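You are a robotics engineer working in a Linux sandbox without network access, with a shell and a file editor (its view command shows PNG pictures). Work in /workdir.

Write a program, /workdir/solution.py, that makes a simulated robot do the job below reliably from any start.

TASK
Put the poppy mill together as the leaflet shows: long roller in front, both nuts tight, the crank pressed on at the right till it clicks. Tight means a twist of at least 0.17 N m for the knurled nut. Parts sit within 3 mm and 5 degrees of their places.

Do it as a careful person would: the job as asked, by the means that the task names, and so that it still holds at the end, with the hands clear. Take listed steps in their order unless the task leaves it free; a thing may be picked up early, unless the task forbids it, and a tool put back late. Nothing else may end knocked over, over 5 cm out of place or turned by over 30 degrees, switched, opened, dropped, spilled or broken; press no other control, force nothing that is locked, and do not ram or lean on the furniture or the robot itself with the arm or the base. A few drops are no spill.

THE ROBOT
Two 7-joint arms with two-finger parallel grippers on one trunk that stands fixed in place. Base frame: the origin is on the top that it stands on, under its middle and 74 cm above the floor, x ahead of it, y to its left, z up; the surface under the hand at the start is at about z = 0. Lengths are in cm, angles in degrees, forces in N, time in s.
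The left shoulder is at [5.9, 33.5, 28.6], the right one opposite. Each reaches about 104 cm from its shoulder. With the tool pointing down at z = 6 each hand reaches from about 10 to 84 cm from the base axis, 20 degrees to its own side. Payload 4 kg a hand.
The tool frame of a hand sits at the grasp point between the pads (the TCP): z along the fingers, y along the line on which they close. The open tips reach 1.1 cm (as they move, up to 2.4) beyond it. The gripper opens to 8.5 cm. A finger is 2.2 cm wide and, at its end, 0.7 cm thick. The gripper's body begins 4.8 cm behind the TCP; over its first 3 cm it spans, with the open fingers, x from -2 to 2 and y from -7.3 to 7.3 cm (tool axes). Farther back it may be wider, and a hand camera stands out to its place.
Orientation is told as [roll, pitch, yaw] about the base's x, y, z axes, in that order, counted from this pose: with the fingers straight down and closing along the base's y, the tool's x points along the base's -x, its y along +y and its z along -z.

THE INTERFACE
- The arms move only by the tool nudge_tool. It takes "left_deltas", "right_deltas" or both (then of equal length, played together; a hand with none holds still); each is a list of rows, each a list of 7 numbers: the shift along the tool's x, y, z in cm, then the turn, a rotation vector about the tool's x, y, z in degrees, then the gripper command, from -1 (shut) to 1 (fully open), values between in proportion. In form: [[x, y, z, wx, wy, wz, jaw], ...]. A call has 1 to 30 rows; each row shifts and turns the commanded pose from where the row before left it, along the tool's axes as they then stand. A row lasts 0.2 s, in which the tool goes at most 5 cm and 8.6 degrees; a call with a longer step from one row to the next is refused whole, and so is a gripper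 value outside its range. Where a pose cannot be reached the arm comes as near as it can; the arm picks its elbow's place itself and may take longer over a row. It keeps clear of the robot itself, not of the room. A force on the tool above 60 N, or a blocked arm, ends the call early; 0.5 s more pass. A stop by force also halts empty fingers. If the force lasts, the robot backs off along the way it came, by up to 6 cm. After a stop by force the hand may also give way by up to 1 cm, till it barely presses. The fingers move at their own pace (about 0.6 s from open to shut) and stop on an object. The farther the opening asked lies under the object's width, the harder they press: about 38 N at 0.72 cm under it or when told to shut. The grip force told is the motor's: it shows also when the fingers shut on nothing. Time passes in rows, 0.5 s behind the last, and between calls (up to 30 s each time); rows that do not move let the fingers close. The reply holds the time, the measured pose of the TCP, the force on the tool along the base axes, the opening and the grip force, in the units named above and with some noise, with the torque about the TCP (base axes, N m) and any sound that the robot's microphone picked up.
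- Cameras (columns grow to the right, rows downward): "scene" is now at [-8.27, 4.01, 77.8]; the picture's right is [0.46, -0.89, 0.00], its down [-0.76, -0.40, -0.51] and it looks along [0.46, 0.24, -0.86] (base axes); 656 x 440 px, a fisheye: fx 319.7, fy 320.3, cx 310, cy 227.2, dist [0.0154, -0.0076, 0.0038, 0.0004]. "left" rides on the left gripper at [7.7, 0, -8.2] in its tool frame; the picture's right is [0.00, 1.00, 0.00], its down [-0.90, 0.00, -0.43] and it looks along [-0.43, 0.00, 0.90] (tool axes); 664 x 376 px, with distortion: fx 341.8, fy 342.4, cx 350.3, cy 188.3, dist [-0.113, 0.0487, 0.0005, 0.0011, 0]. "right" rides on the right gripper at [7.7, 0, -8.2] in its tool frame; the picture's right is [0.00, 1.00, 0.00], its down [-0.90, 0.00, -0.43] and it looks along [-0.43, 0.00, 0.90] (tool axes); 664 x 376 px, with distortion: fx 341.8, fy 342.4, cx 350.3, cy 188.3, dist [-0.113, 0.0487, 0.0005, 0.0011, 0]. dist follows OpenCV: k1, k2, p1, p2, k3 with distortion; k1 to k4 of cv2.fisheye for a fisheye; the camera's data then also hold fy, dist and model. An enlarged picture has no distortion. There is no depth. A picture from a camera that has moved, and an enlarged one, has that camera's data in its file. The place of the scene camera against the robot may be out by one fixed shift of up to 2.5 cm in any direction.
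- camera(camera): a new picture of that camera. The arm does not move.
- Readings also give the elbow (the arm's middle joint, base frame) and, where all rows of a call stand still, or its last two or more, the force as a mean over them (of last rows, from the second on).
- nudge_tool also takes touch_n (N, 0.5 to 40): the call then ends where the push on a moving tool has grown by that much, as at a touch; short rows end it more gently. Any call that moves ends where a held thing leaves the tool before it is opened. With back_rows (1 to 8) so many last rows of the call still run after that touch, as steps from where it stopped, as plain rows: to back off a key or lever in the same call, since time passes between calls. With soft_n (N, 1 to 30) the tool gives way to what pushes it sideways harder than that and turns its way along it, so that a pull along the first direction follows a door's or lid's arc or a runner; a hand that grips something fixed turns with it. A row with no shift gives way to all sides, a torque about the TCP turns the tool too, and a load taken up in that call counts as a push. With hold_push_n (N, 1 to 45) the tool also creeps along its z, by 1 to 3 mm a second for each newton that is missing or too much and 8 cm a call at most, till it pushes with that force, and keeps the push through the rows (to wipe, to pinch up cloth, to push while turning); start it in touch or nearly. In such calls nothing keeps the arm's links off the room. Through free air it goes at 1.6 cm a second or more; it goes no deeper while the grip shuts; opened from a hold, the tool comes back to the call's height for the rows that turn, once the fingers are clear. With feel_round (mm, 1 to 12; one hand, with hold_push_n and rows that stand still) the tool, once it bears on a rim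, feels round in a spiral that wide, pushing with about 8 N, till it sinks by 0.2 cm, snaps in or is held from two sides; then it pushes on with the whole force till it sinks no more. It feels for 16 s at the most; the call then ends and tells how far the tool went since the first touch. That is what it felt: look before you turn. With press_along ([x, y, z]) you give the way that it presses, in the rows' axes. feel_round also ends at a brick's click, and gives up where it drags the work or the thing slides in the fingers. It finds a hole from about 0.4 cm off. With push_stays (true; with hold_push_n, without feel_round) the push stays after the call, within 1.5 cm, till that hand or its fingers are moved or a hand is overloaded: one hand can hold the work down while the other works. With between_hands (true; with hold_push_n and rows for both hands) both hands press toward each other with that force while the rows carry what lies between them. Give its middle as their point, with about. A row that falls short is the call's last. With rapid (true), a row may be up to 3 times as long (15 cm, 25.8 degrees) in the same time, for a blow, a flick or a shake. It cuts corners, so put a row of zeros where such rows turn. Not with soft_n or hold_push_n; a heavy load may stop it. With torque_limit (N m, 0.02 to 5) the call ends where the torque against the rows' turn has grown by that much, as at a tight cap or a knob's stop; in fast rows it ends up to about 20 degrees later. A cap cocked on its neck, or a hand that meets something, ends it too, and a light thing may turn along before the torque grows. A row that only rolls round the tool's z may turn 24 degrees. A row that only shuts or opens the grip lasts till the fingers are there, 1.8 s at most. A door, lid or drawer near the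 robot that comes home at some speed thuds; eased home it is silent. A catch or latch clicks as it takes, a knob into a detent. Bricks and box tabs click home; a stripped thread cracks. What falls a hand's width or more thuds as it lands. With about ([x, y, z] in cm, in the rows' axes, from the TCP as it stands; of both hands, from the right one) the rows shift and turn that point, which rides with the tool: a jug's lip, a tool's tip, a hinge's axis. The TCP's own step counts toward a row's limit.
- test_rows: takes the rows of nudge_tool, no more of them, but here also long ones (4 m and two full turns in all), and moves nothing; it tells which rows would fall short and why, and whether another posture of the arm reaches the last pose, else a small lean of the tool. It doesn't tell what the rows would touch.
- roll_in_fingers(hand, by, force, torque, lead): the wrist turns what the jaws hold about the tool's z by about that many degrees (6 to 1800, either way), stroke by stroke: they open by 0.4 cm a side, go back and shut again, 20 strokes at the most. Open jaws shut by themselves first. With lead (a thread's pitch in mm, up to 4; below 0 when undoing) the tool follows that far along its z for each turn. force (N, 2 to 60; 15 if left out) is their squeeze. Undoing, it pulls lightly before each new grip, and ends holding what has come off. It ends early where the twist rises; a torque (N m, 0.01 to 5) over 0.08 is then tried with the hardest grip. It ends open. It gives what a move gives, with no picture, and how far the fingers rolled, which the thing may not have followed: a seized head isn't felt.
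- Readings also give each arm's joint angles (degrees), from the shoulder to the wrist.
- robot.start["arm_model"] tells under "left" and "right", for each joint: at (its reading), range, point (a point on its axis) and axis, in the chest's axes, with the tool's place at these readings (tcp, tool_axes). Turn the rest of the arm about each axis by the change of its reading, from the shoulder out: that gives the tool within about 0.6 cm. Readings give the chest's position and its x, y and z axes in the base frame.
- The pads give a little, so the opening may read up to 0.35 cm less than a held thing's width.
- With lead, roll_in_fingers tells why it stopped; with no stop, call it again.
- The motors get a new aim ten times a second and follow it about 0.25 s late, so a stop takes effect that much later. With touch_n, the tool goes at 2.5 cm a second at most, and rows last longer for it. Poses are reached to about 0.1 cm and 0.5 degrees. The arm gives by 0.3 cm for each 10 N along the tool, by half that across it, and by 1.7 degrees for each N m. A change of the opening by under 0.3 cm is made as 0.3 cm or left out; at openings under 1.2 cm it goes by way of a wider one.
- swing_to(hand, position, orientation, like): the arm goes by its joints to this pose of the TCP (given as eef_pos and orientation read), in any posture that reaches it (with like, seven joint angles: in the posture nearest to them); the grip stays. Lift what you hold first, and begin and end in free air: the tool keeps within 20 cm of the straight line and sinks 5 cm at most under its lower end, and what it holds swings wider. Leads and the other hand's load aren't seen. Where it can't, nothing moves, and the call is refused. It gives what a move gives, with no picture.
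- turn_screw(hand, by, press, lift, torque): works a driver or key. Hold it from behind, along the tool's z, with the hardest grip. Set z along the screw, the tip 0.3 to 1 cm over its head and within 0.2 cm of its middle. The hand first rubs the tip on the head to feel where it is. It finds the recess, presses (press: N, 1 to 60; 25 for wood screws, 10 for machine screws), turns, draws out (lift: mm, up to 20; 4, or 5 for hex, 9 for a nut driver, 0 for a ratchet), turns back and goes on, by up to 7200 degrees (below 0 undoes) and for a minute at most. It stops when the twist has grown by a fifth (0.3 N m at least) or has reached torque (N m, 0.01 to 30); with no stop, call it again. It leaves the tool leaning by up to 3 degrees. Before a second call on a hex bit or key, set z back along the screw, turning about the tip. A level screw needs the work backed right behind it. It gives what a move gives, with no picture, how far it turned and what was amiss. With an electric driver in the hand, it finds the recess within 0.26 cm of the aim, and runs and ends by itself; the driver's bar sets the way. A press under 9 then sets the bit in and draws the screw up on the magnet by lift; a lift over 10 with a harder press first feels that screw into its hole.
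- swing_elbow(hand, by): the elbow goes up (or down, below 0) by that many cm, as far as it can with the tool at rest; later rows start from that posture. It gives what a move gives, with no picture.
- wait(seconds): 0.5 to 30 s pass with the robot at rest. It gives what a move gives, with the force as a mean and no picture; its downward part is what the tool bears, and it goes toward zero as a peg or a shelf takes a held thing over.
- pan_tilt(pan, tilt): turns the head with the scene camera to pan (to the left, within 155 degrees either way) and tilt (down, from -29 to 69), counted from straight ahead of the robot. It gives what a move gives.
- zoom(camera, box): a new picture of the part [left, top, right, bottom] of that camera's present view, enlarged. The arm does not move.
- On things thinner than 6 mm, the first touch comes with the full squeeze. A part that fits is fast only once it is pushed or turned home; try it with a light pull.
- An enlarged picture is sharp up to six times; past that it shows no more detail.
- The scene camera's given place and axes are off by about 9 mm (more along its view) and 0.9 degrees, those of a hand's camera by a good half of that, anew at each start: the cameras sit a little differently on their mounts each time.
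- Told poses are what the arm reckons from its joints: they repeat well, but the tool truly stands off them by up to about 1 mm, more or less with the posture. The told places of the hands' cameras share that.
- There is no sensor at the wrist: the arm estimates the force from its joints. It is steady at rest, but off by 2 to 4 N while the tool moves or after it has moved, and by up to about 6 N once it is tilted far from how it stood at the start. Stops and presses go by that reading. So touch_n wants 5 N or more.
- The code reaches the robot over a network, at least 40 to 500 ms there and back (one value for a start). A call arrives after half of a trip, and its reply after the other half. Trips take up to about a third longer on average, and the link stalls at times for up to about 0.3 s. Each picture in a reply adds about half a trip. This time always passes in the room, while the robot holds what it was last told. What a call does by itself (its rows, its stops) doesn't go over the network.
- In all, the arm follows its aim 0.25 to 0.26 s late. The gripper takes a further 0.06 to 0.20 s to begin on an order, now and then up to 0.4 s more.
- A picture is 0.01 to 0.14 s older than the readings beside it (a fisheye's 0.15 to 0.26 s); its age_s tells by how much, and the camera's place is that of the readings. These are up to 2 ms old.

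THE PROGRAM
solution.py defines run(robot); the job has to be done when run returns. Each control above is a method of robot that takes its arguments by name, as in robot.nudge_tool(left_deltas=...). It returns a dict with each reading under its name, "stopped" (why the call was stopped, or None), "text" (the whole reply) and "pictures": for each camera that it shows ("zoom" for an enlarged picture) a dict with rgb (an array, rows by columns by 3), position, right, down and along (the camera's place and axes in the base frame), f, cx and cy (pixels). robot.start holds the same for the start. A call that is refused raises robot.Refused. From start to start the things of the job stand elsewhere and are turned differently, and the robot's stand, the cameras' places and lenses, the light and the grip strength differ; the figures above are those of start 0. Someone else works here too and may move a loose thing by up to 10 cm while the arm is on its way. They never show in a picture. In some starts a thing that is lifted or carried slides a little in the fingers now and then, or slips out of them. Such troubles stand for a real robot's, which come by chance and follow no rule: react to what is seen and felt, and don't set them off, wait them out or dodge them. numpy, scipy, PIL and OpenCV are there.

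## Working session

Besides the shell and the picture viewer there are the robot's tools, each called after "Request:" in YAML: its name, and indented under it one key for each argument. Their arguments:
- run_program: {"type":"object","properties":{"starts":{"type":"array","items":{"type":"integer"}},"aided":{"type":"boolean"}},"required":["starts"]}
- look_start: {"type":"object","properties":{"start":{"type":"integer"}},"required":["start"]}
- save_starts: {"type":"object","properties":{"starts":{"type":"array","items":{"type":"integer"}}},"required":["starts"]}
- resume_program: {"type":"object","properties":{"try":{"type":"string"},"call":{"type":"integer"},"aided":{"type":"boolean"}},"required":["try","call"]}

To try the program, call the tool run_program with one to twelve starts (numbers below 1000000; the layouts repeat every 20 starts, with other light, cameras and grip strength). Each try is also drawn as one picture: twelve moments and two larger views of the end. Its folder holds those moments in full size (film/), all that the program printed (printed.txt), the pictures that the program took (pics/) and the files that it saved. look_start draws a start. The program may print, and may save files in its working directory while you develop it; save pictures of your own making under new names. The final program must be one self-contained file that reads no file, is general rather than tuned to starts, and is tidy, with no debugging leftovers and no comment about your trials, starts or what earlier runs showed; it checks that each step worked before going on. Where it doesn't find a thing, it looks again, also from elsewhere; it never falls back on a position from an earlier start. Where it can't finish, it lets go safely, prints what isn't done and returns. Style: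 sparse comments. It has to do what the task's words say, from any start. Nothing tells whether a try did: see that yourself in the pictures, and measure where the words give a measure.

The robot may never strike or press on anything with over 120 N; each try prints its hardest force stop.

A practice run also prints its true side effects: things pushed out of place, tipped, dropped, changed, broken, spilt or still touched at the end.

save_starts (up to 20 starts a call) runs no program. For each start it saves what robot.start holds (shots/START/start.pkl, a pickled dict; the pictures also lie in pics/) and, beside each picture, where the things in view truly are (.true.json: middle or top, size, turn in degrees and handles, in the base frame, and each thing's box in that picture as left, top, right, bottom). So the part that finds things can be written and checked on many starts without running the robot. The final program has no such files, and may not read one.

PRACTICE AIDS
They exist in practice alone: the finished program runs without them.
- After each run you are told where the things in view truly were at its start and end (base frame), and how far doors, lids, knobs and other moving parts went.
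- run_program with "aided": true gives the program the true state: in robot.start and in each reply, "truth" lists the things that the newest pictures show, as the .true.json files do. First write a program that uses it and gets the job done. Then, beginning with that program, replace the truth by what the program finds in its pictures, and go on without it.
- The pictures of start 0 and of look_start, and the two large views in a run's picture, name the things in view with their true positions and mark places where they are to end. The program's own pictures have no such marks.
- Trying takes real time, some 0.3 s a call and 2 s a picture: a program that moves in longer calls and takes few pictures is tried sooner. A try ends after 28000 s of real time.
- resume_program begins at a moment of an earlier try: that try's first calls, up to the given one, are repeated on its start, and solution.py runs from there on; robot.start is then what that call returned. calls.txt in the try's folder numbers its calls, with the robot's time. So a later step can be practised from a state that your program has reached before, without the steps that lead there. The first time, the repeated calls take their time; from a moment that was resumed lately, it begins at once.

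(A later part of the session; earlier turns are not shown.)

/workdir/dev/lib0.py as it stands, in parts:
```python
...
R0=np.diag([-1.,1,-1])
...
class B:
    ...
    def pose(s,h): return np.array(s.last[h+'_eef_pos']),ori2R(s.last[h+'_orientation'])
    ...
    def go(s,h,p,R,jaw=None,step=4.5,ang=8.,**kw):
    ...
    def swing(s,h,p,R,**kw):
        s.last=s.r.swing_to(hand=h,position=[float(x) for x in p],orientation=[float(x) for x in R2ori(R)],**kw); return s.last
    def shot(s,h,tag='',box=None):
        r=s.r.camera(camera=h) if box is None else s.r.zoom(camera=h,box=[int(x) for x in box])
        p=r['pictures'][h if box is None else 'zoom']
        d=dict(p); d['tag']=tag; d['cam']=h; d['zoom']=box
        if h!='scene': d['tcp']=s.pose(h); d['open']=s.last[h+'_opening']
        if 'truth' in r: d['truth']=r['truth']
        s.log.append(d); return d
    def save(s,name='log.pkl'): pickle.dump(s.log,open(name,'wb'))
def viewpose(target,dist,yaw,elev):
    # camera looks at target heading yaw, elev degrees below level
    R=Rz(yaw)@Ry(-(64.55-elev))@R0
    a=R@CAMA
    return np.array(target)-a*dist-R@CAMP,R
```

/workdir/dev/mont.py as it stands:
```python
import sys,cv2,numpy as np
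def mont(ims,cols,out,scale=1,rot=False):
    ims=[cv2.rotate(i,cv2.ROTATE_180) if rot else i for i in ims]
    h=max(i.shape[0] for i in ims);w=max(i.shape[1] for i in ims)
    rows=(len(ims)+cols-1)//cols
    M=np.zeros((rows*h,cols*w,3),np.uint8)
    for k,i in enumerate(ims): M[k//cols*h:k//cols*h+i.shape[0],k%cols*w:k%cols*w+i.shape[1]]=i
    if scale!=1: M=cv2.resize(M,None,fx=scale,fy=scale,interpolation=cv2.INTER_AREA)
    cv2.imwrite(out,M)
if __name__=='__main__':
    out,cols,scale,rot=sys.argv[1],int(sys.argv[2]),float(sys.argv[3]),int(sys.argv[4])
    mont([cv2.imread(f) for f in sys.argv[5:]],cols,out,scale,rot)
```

View /tmp/m.png

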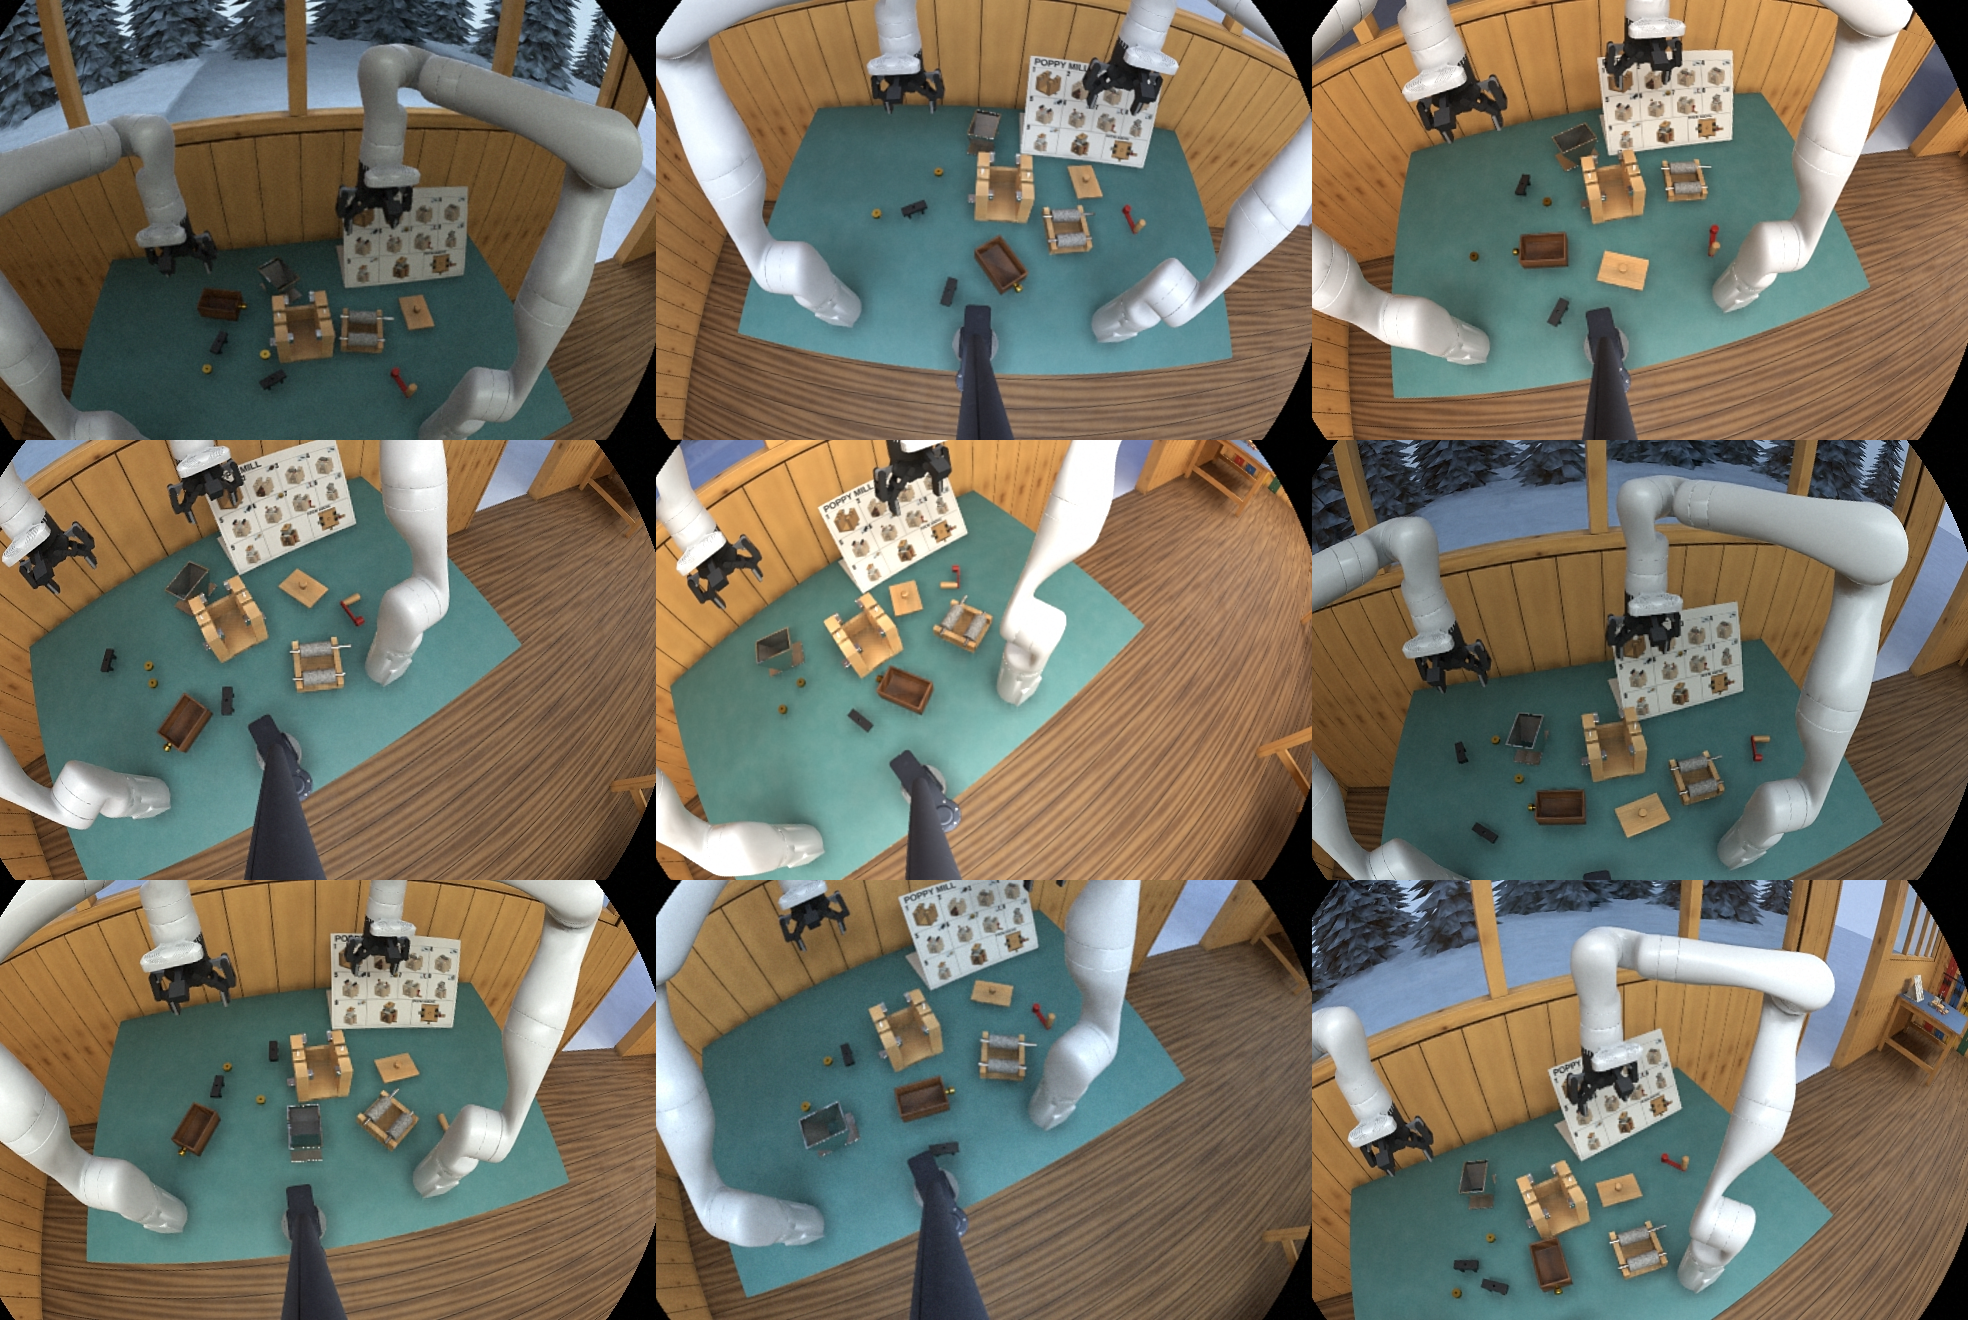

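View /tmp/m2.png

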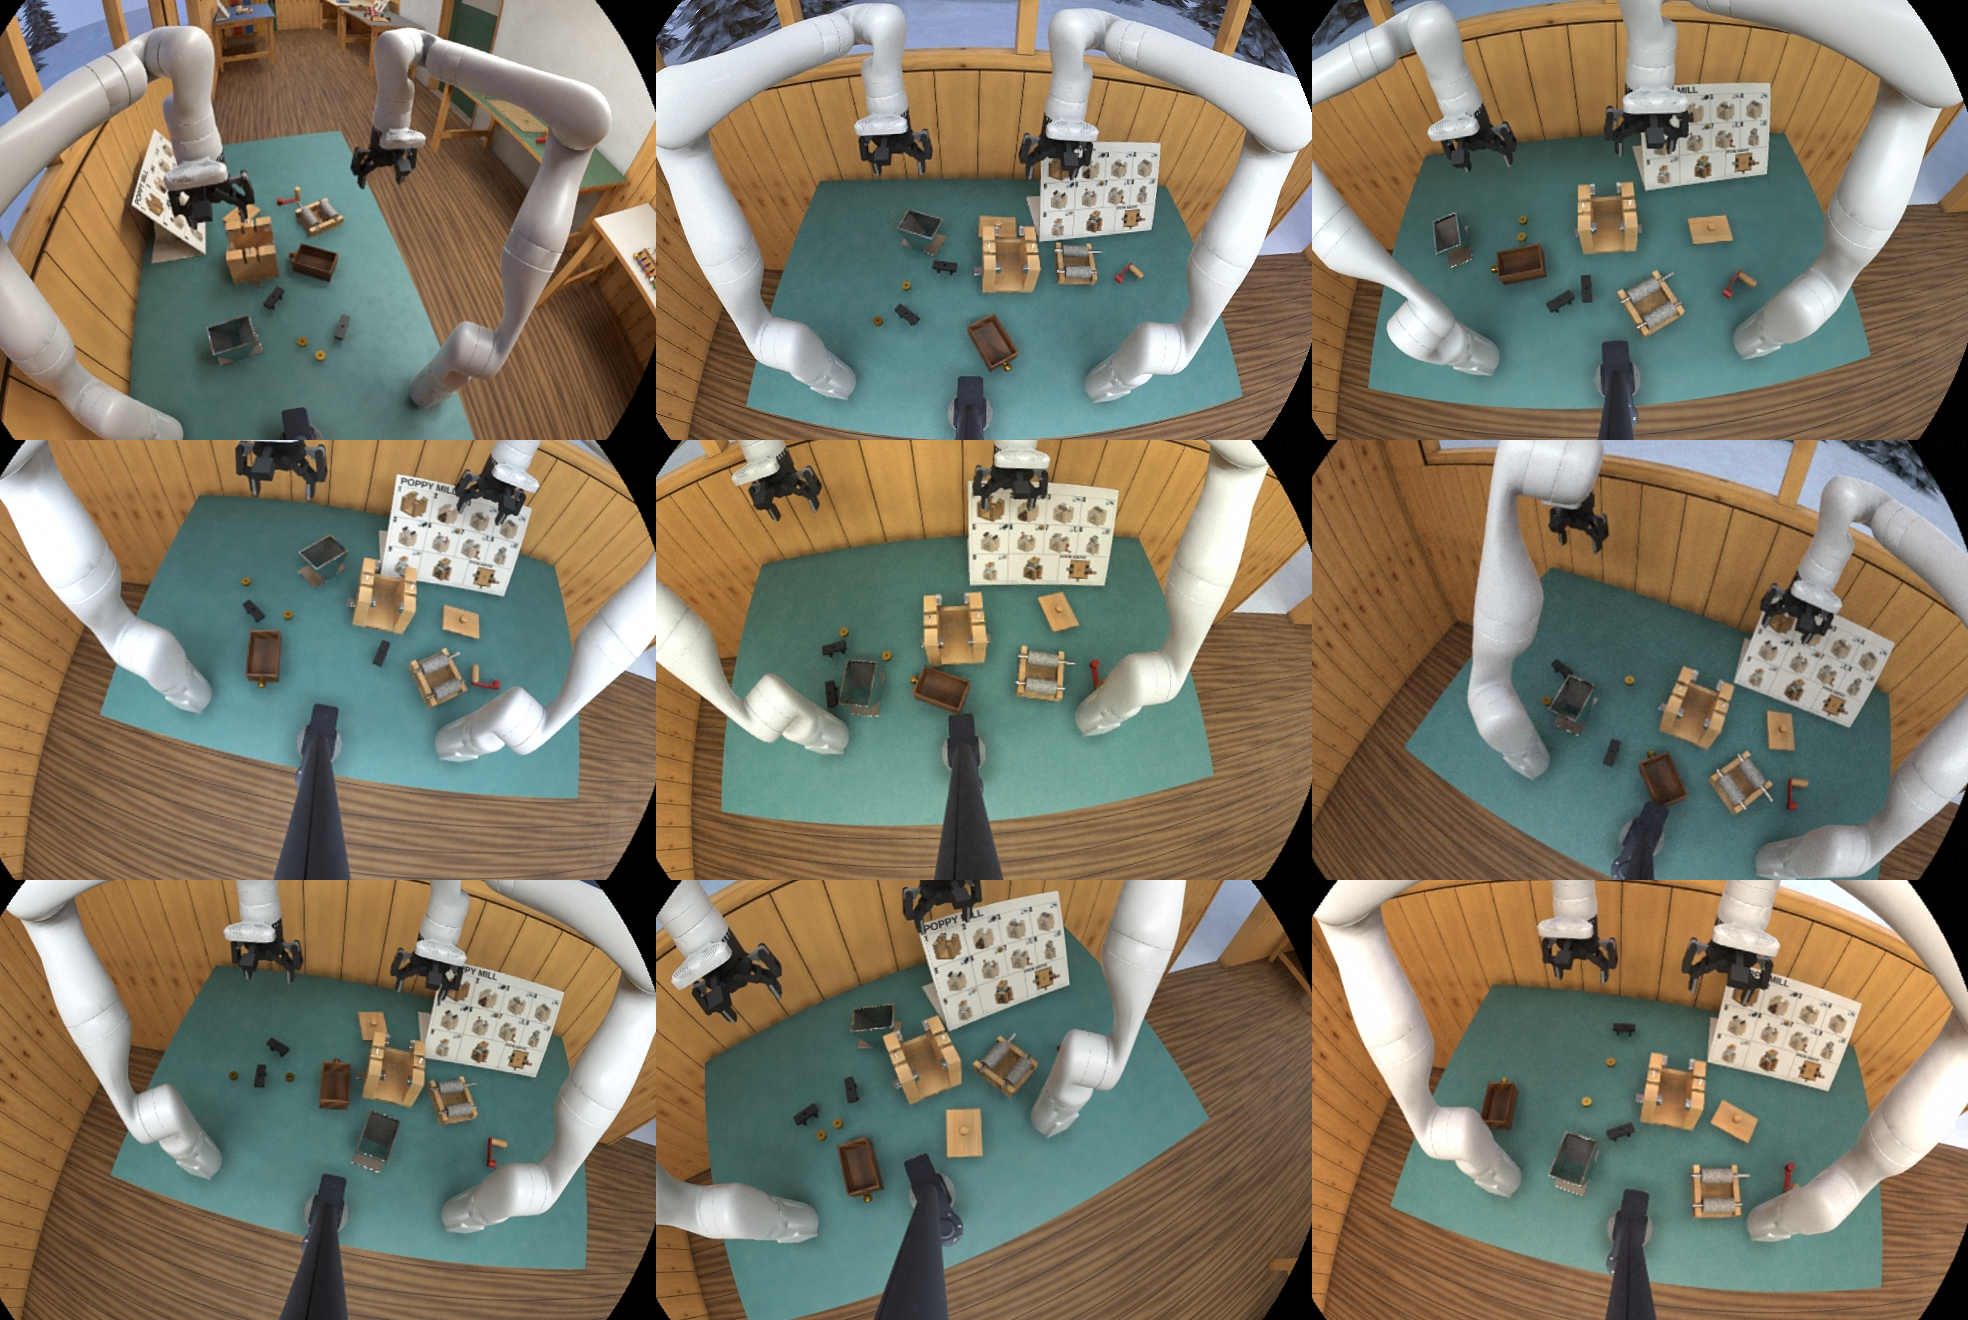

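```bash
cd /workdir && cat >> dev/lib0.py <<'E'
def project(d,P):
    R=np.array([d['right'],d['down'],d['along']]); q=(np.atleast_2d(P)-d['position'])@R.T
    K=np.array([[d['f'],0,d['cx']],[0,d.get('fy',d['f']),d['cy']],[0,0,1]])
    return cv2.projectPoints(q,np.zeros(3),np.zeros(3),K,np.array(d.get('dist',np.zeros(5)),float))[0].reshape(-1,2)
E
cat > dev/e3.py <<'E'
def run(robot):
    b=B(robot)
    def tour(h,name,c,size,views,dist=30):
        for yaw,el in views:
            p,R=viewpose(c,dist,yaw,el)
            q,Q=b.pose(h)
            try:
                if q[2]<30: b.go(h,[q[0],q[1],32],Q)
                b.swing(h,[p[0],p[1],max(p[2],32)],R)
                b.go(h,p,R)
            except robot.Refused as e: print(name,yaw,el,e); continue
            w=max(56,342*size/dist/2*1.77)
            b.shot(h,f'{name} {yaw} {el}',[350-w,188-w*.566,350+w,188+w*.566])
            if w>100 or el>80: b.shot(h,f'{name} {yaw} {el} full')
        q,Q=b.pose(h); b.go(h,[q[0],q[1],35],Q)
    b.go('left',[35,45,40],R0)
    tour('right','crank',[24.9,-29.5,1.1],9,[(0,89),(-90,55),(20,50),(100,55),(180,55)])
    tour('right','rest',[19.5,-11.6,2.5],15,[(0,89),(31,50),(121,50),(200,55)],32)
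    tour('right','axle',[26.2,-17,2.8],3,[(31,89),(121,45),(200,55)],28)
    tour('right','cover',[35.5,-21.4,1.5],12,[(0,89),(30,45),(120,55)],32)
    tour('right','body',[42,0,8],17,[(0,89),(90,89),(180,80),(-90,89),(0,40),(40,45),(90,35),(135,55)],36)
    b.swing('right',[35,-40,40],R0)
    tour('left','body',[42,0,8],17,[(0,89),(-40,45),(-90,35),(-135,55)],36)
    tour('left','scuttle',[21.8,5.5,2.5],14,[(0,89),(-119,45),(-29,50),(-190,55),(60,55)],32)
    tour('left','keeper',[39.7,40.9,1.6],7,[(0,89),(66,35),(-24,35),(20,50)],28)
    tour('left','nut',[43.4,27.5,.8],3,[(0,89),(0,35),(-60,35)],28)
    tour('left','hopper',[60.6,8.2,4.3],14,[(0,89),(-79,35),(-45,45),(11,60),(90,60)],34)
    b.save()
E
cat dev/lib0.py dev/e3.py > solution.py
```

```text
(no output)
```

Request:
run_program:
  starts: [0]

```text
start 0: the program ran to its end; ended at 385 s after 198 calls; force stops 0; side effects: none; picture: runs/006_start0/film.png
truly, at the start (base frame, cm): meal scuttle middle [21.8, 5.5, 2.5], turned -119.0 degrees; long roller middle [22.6, -11.0, 2.8], turned 31.0 degrees; short roller middle [15.8, -13.5, 2.8], turned 31.0 degrees; axle keeper middle [39.7, 40.9, 1.6], turned 66.0 degrees; axle keeper middle [30.0, 18.5, 1.6], turned 6.0 degrees; seed hopper middle [60.6, 8.2, 4.3], turned 101.0 degrees; hopper cover middle [35.5, -21.4, 1.8], turned -171.0 degrees; knurled nut middle [41.7, 20.8, 0.8], turned -78.0 degrees; knurled nut middle [43.4, 27.5, 0.8], turned 173.0 degrees; mill crank middle [24.9, -29.5, 1.1], turned -75.0 degrees; leaflet middle [66.0, -32.7, 13.3], turned -87.0 degrees; roller rest middle [18.9, -11.6, 1.6], turned -59.0 degrees
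truly, at the end (base frame, cm): meal scuttle middle [21.8, 5.5, 2.5], turned -119.0 degrees; long roller middle [22.6, -11.0, 2.8], turned 31.0 degrees; short roller middle [15.8, -13.5, 2.8], turned 31.0 degrees; axle keeper middle [39.7, 40.9, 1.6], turned 66.0 degrees; axle keeper middle [30.0, 18.5, 1.6], turned 6.0 degrees; seed hopper middle [60.6, 8.2, 4.3], turned 101.0 degrees; hopper cover middle [35.5, -21.4, 1.8], turned -171.0 degrees; knurled nut middle [41.7, 20.8, 0.8], turned -78.0 degrees; knurled nut middle [43.4, 27.5, 0.8], turned 173.0 degrees; mill crank middle [24.9, -29.5, 1.1], turned -75.0 degrees; leaflet middle [66.0, -32.7, 13.3], turned -87.0 degrees
miss right [ 15.7108721  -32.84456903  18.0778057 ] [ 15.7  -32.82  30.87]
miss right [ 24.55679142 -27.71806442  18.97501829] [ 24.54 -27.7   23.2 ]
miss left [31.19898602 27.5        13.52139591] [31.26 27.46 22.35]
hopper 0 89 it found no way there; nothing moved
hopper 90 60 it found no way there; nothing moved
```

```bash
cd /workdir; cat > dev/sh.py <<'E'
import sys,pickle,cv2,numpy as np
sys.path.insert(0,'/workdir/dev')
from mont import mont
L=pickle.load(open(sys.argv[1],'rb'))
if len(sys.argv)==2:
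    for i,d in enumerate(L): print(i,d['cam'],d['tag'],d['rgb'].shape[:2],round(d['f']),end=' | ')
else:
    ims=[]
    for i in sys.argv[4:]:
        d=L[int(i)]; im=np.ascontiguousarray(d['rgb'][::-1,::-1,::-1]) if d['cam']!='scene' else np.ascontiguousarray(d['rgb'][:,:,::-1])
        cv2.putText(im,f"{i} {d['tag']}",(4,14),0,0.5,(0,255,255),1); ims.append(im)
    mont(ims,int(sys.argv[2]),'/tmp/m.png',float(sys.argv[3]))
E
python3 dev/sh.py runs/006_start0/log.pkl
```

```text
0 right crank 0 89 (377, 664) 1238 | 1 right crank 0 89 full (376, 664) 342 | 2 right crank -90 55 (377, 664) 1238 | 3 right crank 20 50 (377, 664) 1238 | 4 right crank 100 55 (377, 664) 1238 | 5 right crank 180 55 (377, 664) 1238 | 6 right rest 0 89 (377, 664) 781 | 7 right rest 0 89 full (376, 664) 342 | 8 right rest 31 50 (377, 664) 781 | 9 right rest 31 50 full (376, 664) 342 | 10 right rest 121 50 (377, 664) 781 | 11 right rest 121 50 full (376, 664) 342 | 12 right rest 200 55 (377, 664) 781 | 13 right rest 200 55 full (376, 664) 342 | 14 right axle 31 89 (377, 664) 2018 | 15 right axle 31 89 full (376, 664) 342 | 16 right axle 121 45 (377, 664) 2018 | 17 right axle 200 55 (377, 664) 2018 | 18 right cover 0 89 (377, 664) 984 | 19 right cover 0 89 full (376, 664) 342 | 20 right cover 30 45 (377, 664) 984 | 21 right cover 30 45 full (376, 664) 342 | 22 right cover 120 55 (377, 664) 984 | 23 right cover 120 55 full (376, 664) 342 | 24 right body 0 89 (377, 664) 777 | 25 right body 0 89 full (376, 664) 342 | 26 right body 90 89 (377, 664) 777 | 27 right body 90 89 full (376, 664) 342 | 28 right body 180 80 (377, 664) 777 | 29 right body 180 80 full (376, 664) 342 | 30 right body -90 89 (377, 664) 777 | 31 right body -90 89 full (376, 664) 342 | 32 right body 0 40 (377, 664) 777 | 33 right body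 0 40 full (376, 664) 342 | 34 right body 40 45 (377, 664) 777 | 35 right body 40 45 full (376, 664) 342 | 36 right body 90 35 (377, 664) 777 | 37 right body 90 35 full (376, 664) 342 | 38 right body 135 55 (377, 664) 777 | 39 right body 135 55 full (376, 664) 342 | 40 left body 0 89 (377, 664) 777 | 41 left body 0 89 full (376, 664) 342 | 42 left body -40 45 (377, 664) 777 | 43 left body -40 45 full (376, 664) 342 | 44 left body -90 35 (377, 664) 777 | 45 left body -90 35 full (376, 664) 342 | 46 left body -135 55 (377, 664) 777 | 47 left body -135 55 full (376, 664) 342 | 48 left scuttle 0 89 (377, 664) 838 | 49 left scuttle 0 89 full (376, 664) 342 | 50 left scuttle -119 45 (377, 664) 838 | 51 left scuttle -119 45 full (376, 664) 342 | 52 left scuttle -29 50 (377, 664) 838 | 53 left scuttle -29 50 full (376, 664) 342 | 54 left scuttle -190 55 (377, 664) 838 | 55 left scuttle -190 55 full (376, 664) 342 | 56 left scuttle 60 55 (377, 664) 838 | 57 left scuttle 60 55 full (376, 664) 342 | 58 left keeper 0 89 (377, 664) 1492 | 59 left keeper 0 89 full (376, 664) 342 | 60 left keeper 66 35 (377, 664) 1492 | 61 left keeper -24 35 (377, 664) 1492 | 62 left keeper 20 50 (377, 664) 1492 | 63 left nut 0 89 (377, 664) 2018 | 64 left nut 0 89 full (376, 664) 342 | 65 left nut 0 35 (377, 664) 2018 | 66 left nut -60 35 (377, 664) 2018 | 67 left hopper -79 35 (377, 664) 894 | 68 left hopper -79 35 full (376, 664) 342 | 69 left hopper -45 45 (377, 664) 894 | 70 left hopper -45 45 full (376, 664) 342 | 71 left hopper 11 60 (377, 664) 894 | 72 left hopper 11 60 full (376, 664) 342 | 
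```

```bash
cd /workdir; python3 dev/sh.py runs/006_start0/log.pkl 3 1 0 2 3 4 5 6 8 10 12 14 16 17
```

```text
(no output)
```

View /tmp/m.png

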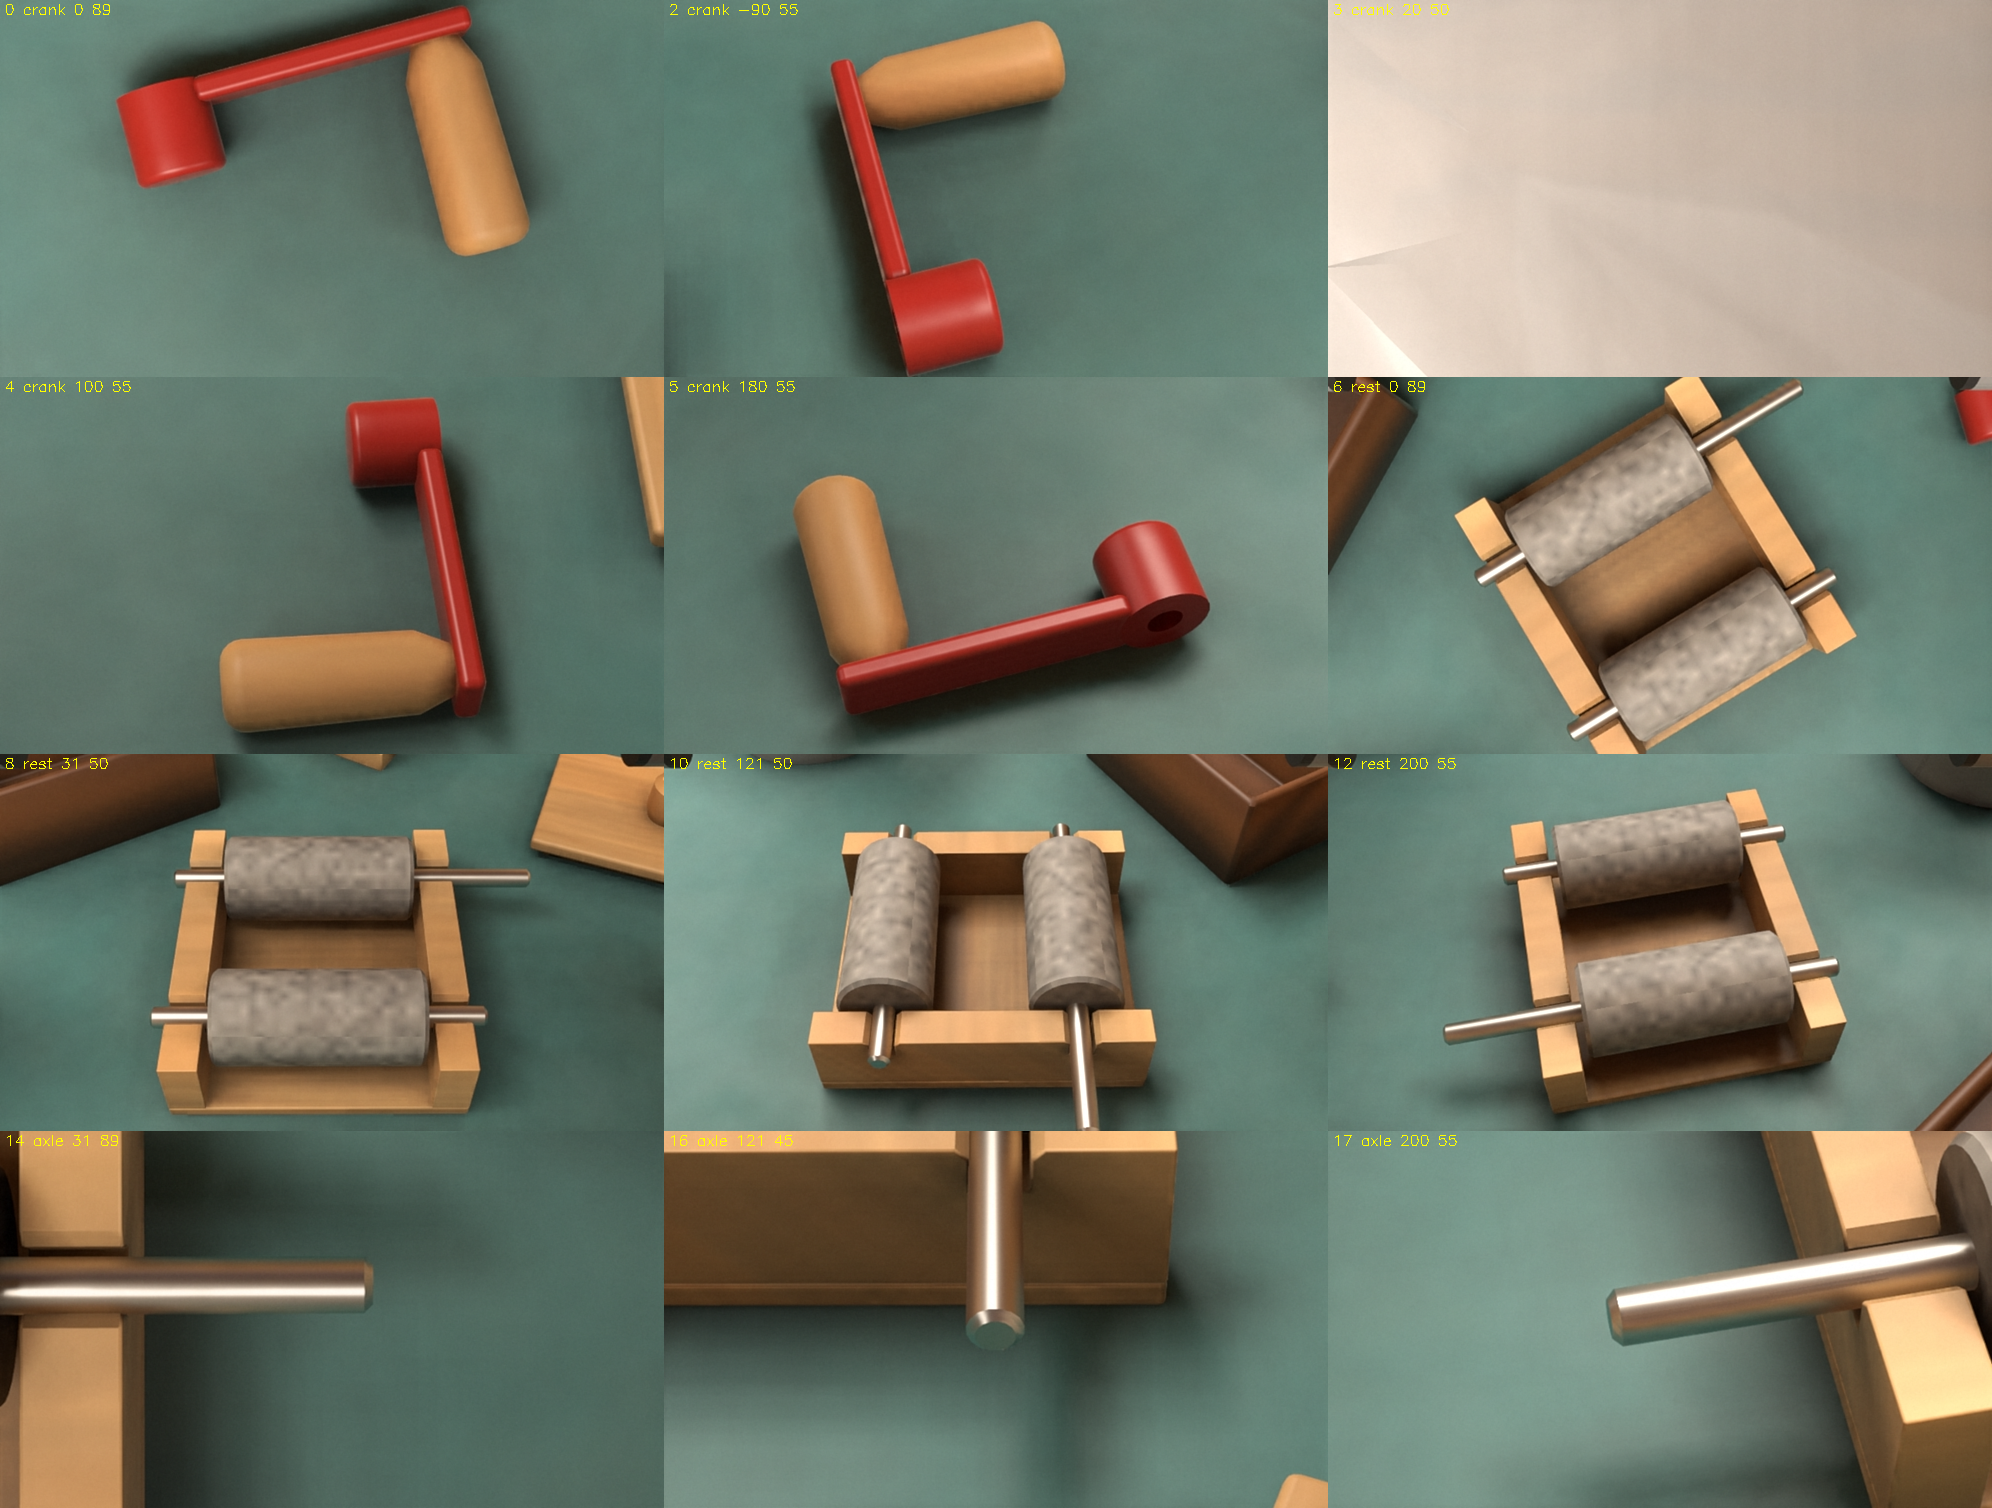

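```bash
cd /workdir; python3 dev/sh.py runs/006_start0/log.pkl 3 1 48 50 52 58 60 61 62 63 65 67 69 71; cp /tmp/m.png /tmp/m2.png;  python3 dev/sh.py runs/006_start0/log.pkl 3 1 24 26 32 34 36 38 44 20 22
```

```text
(no output)
```

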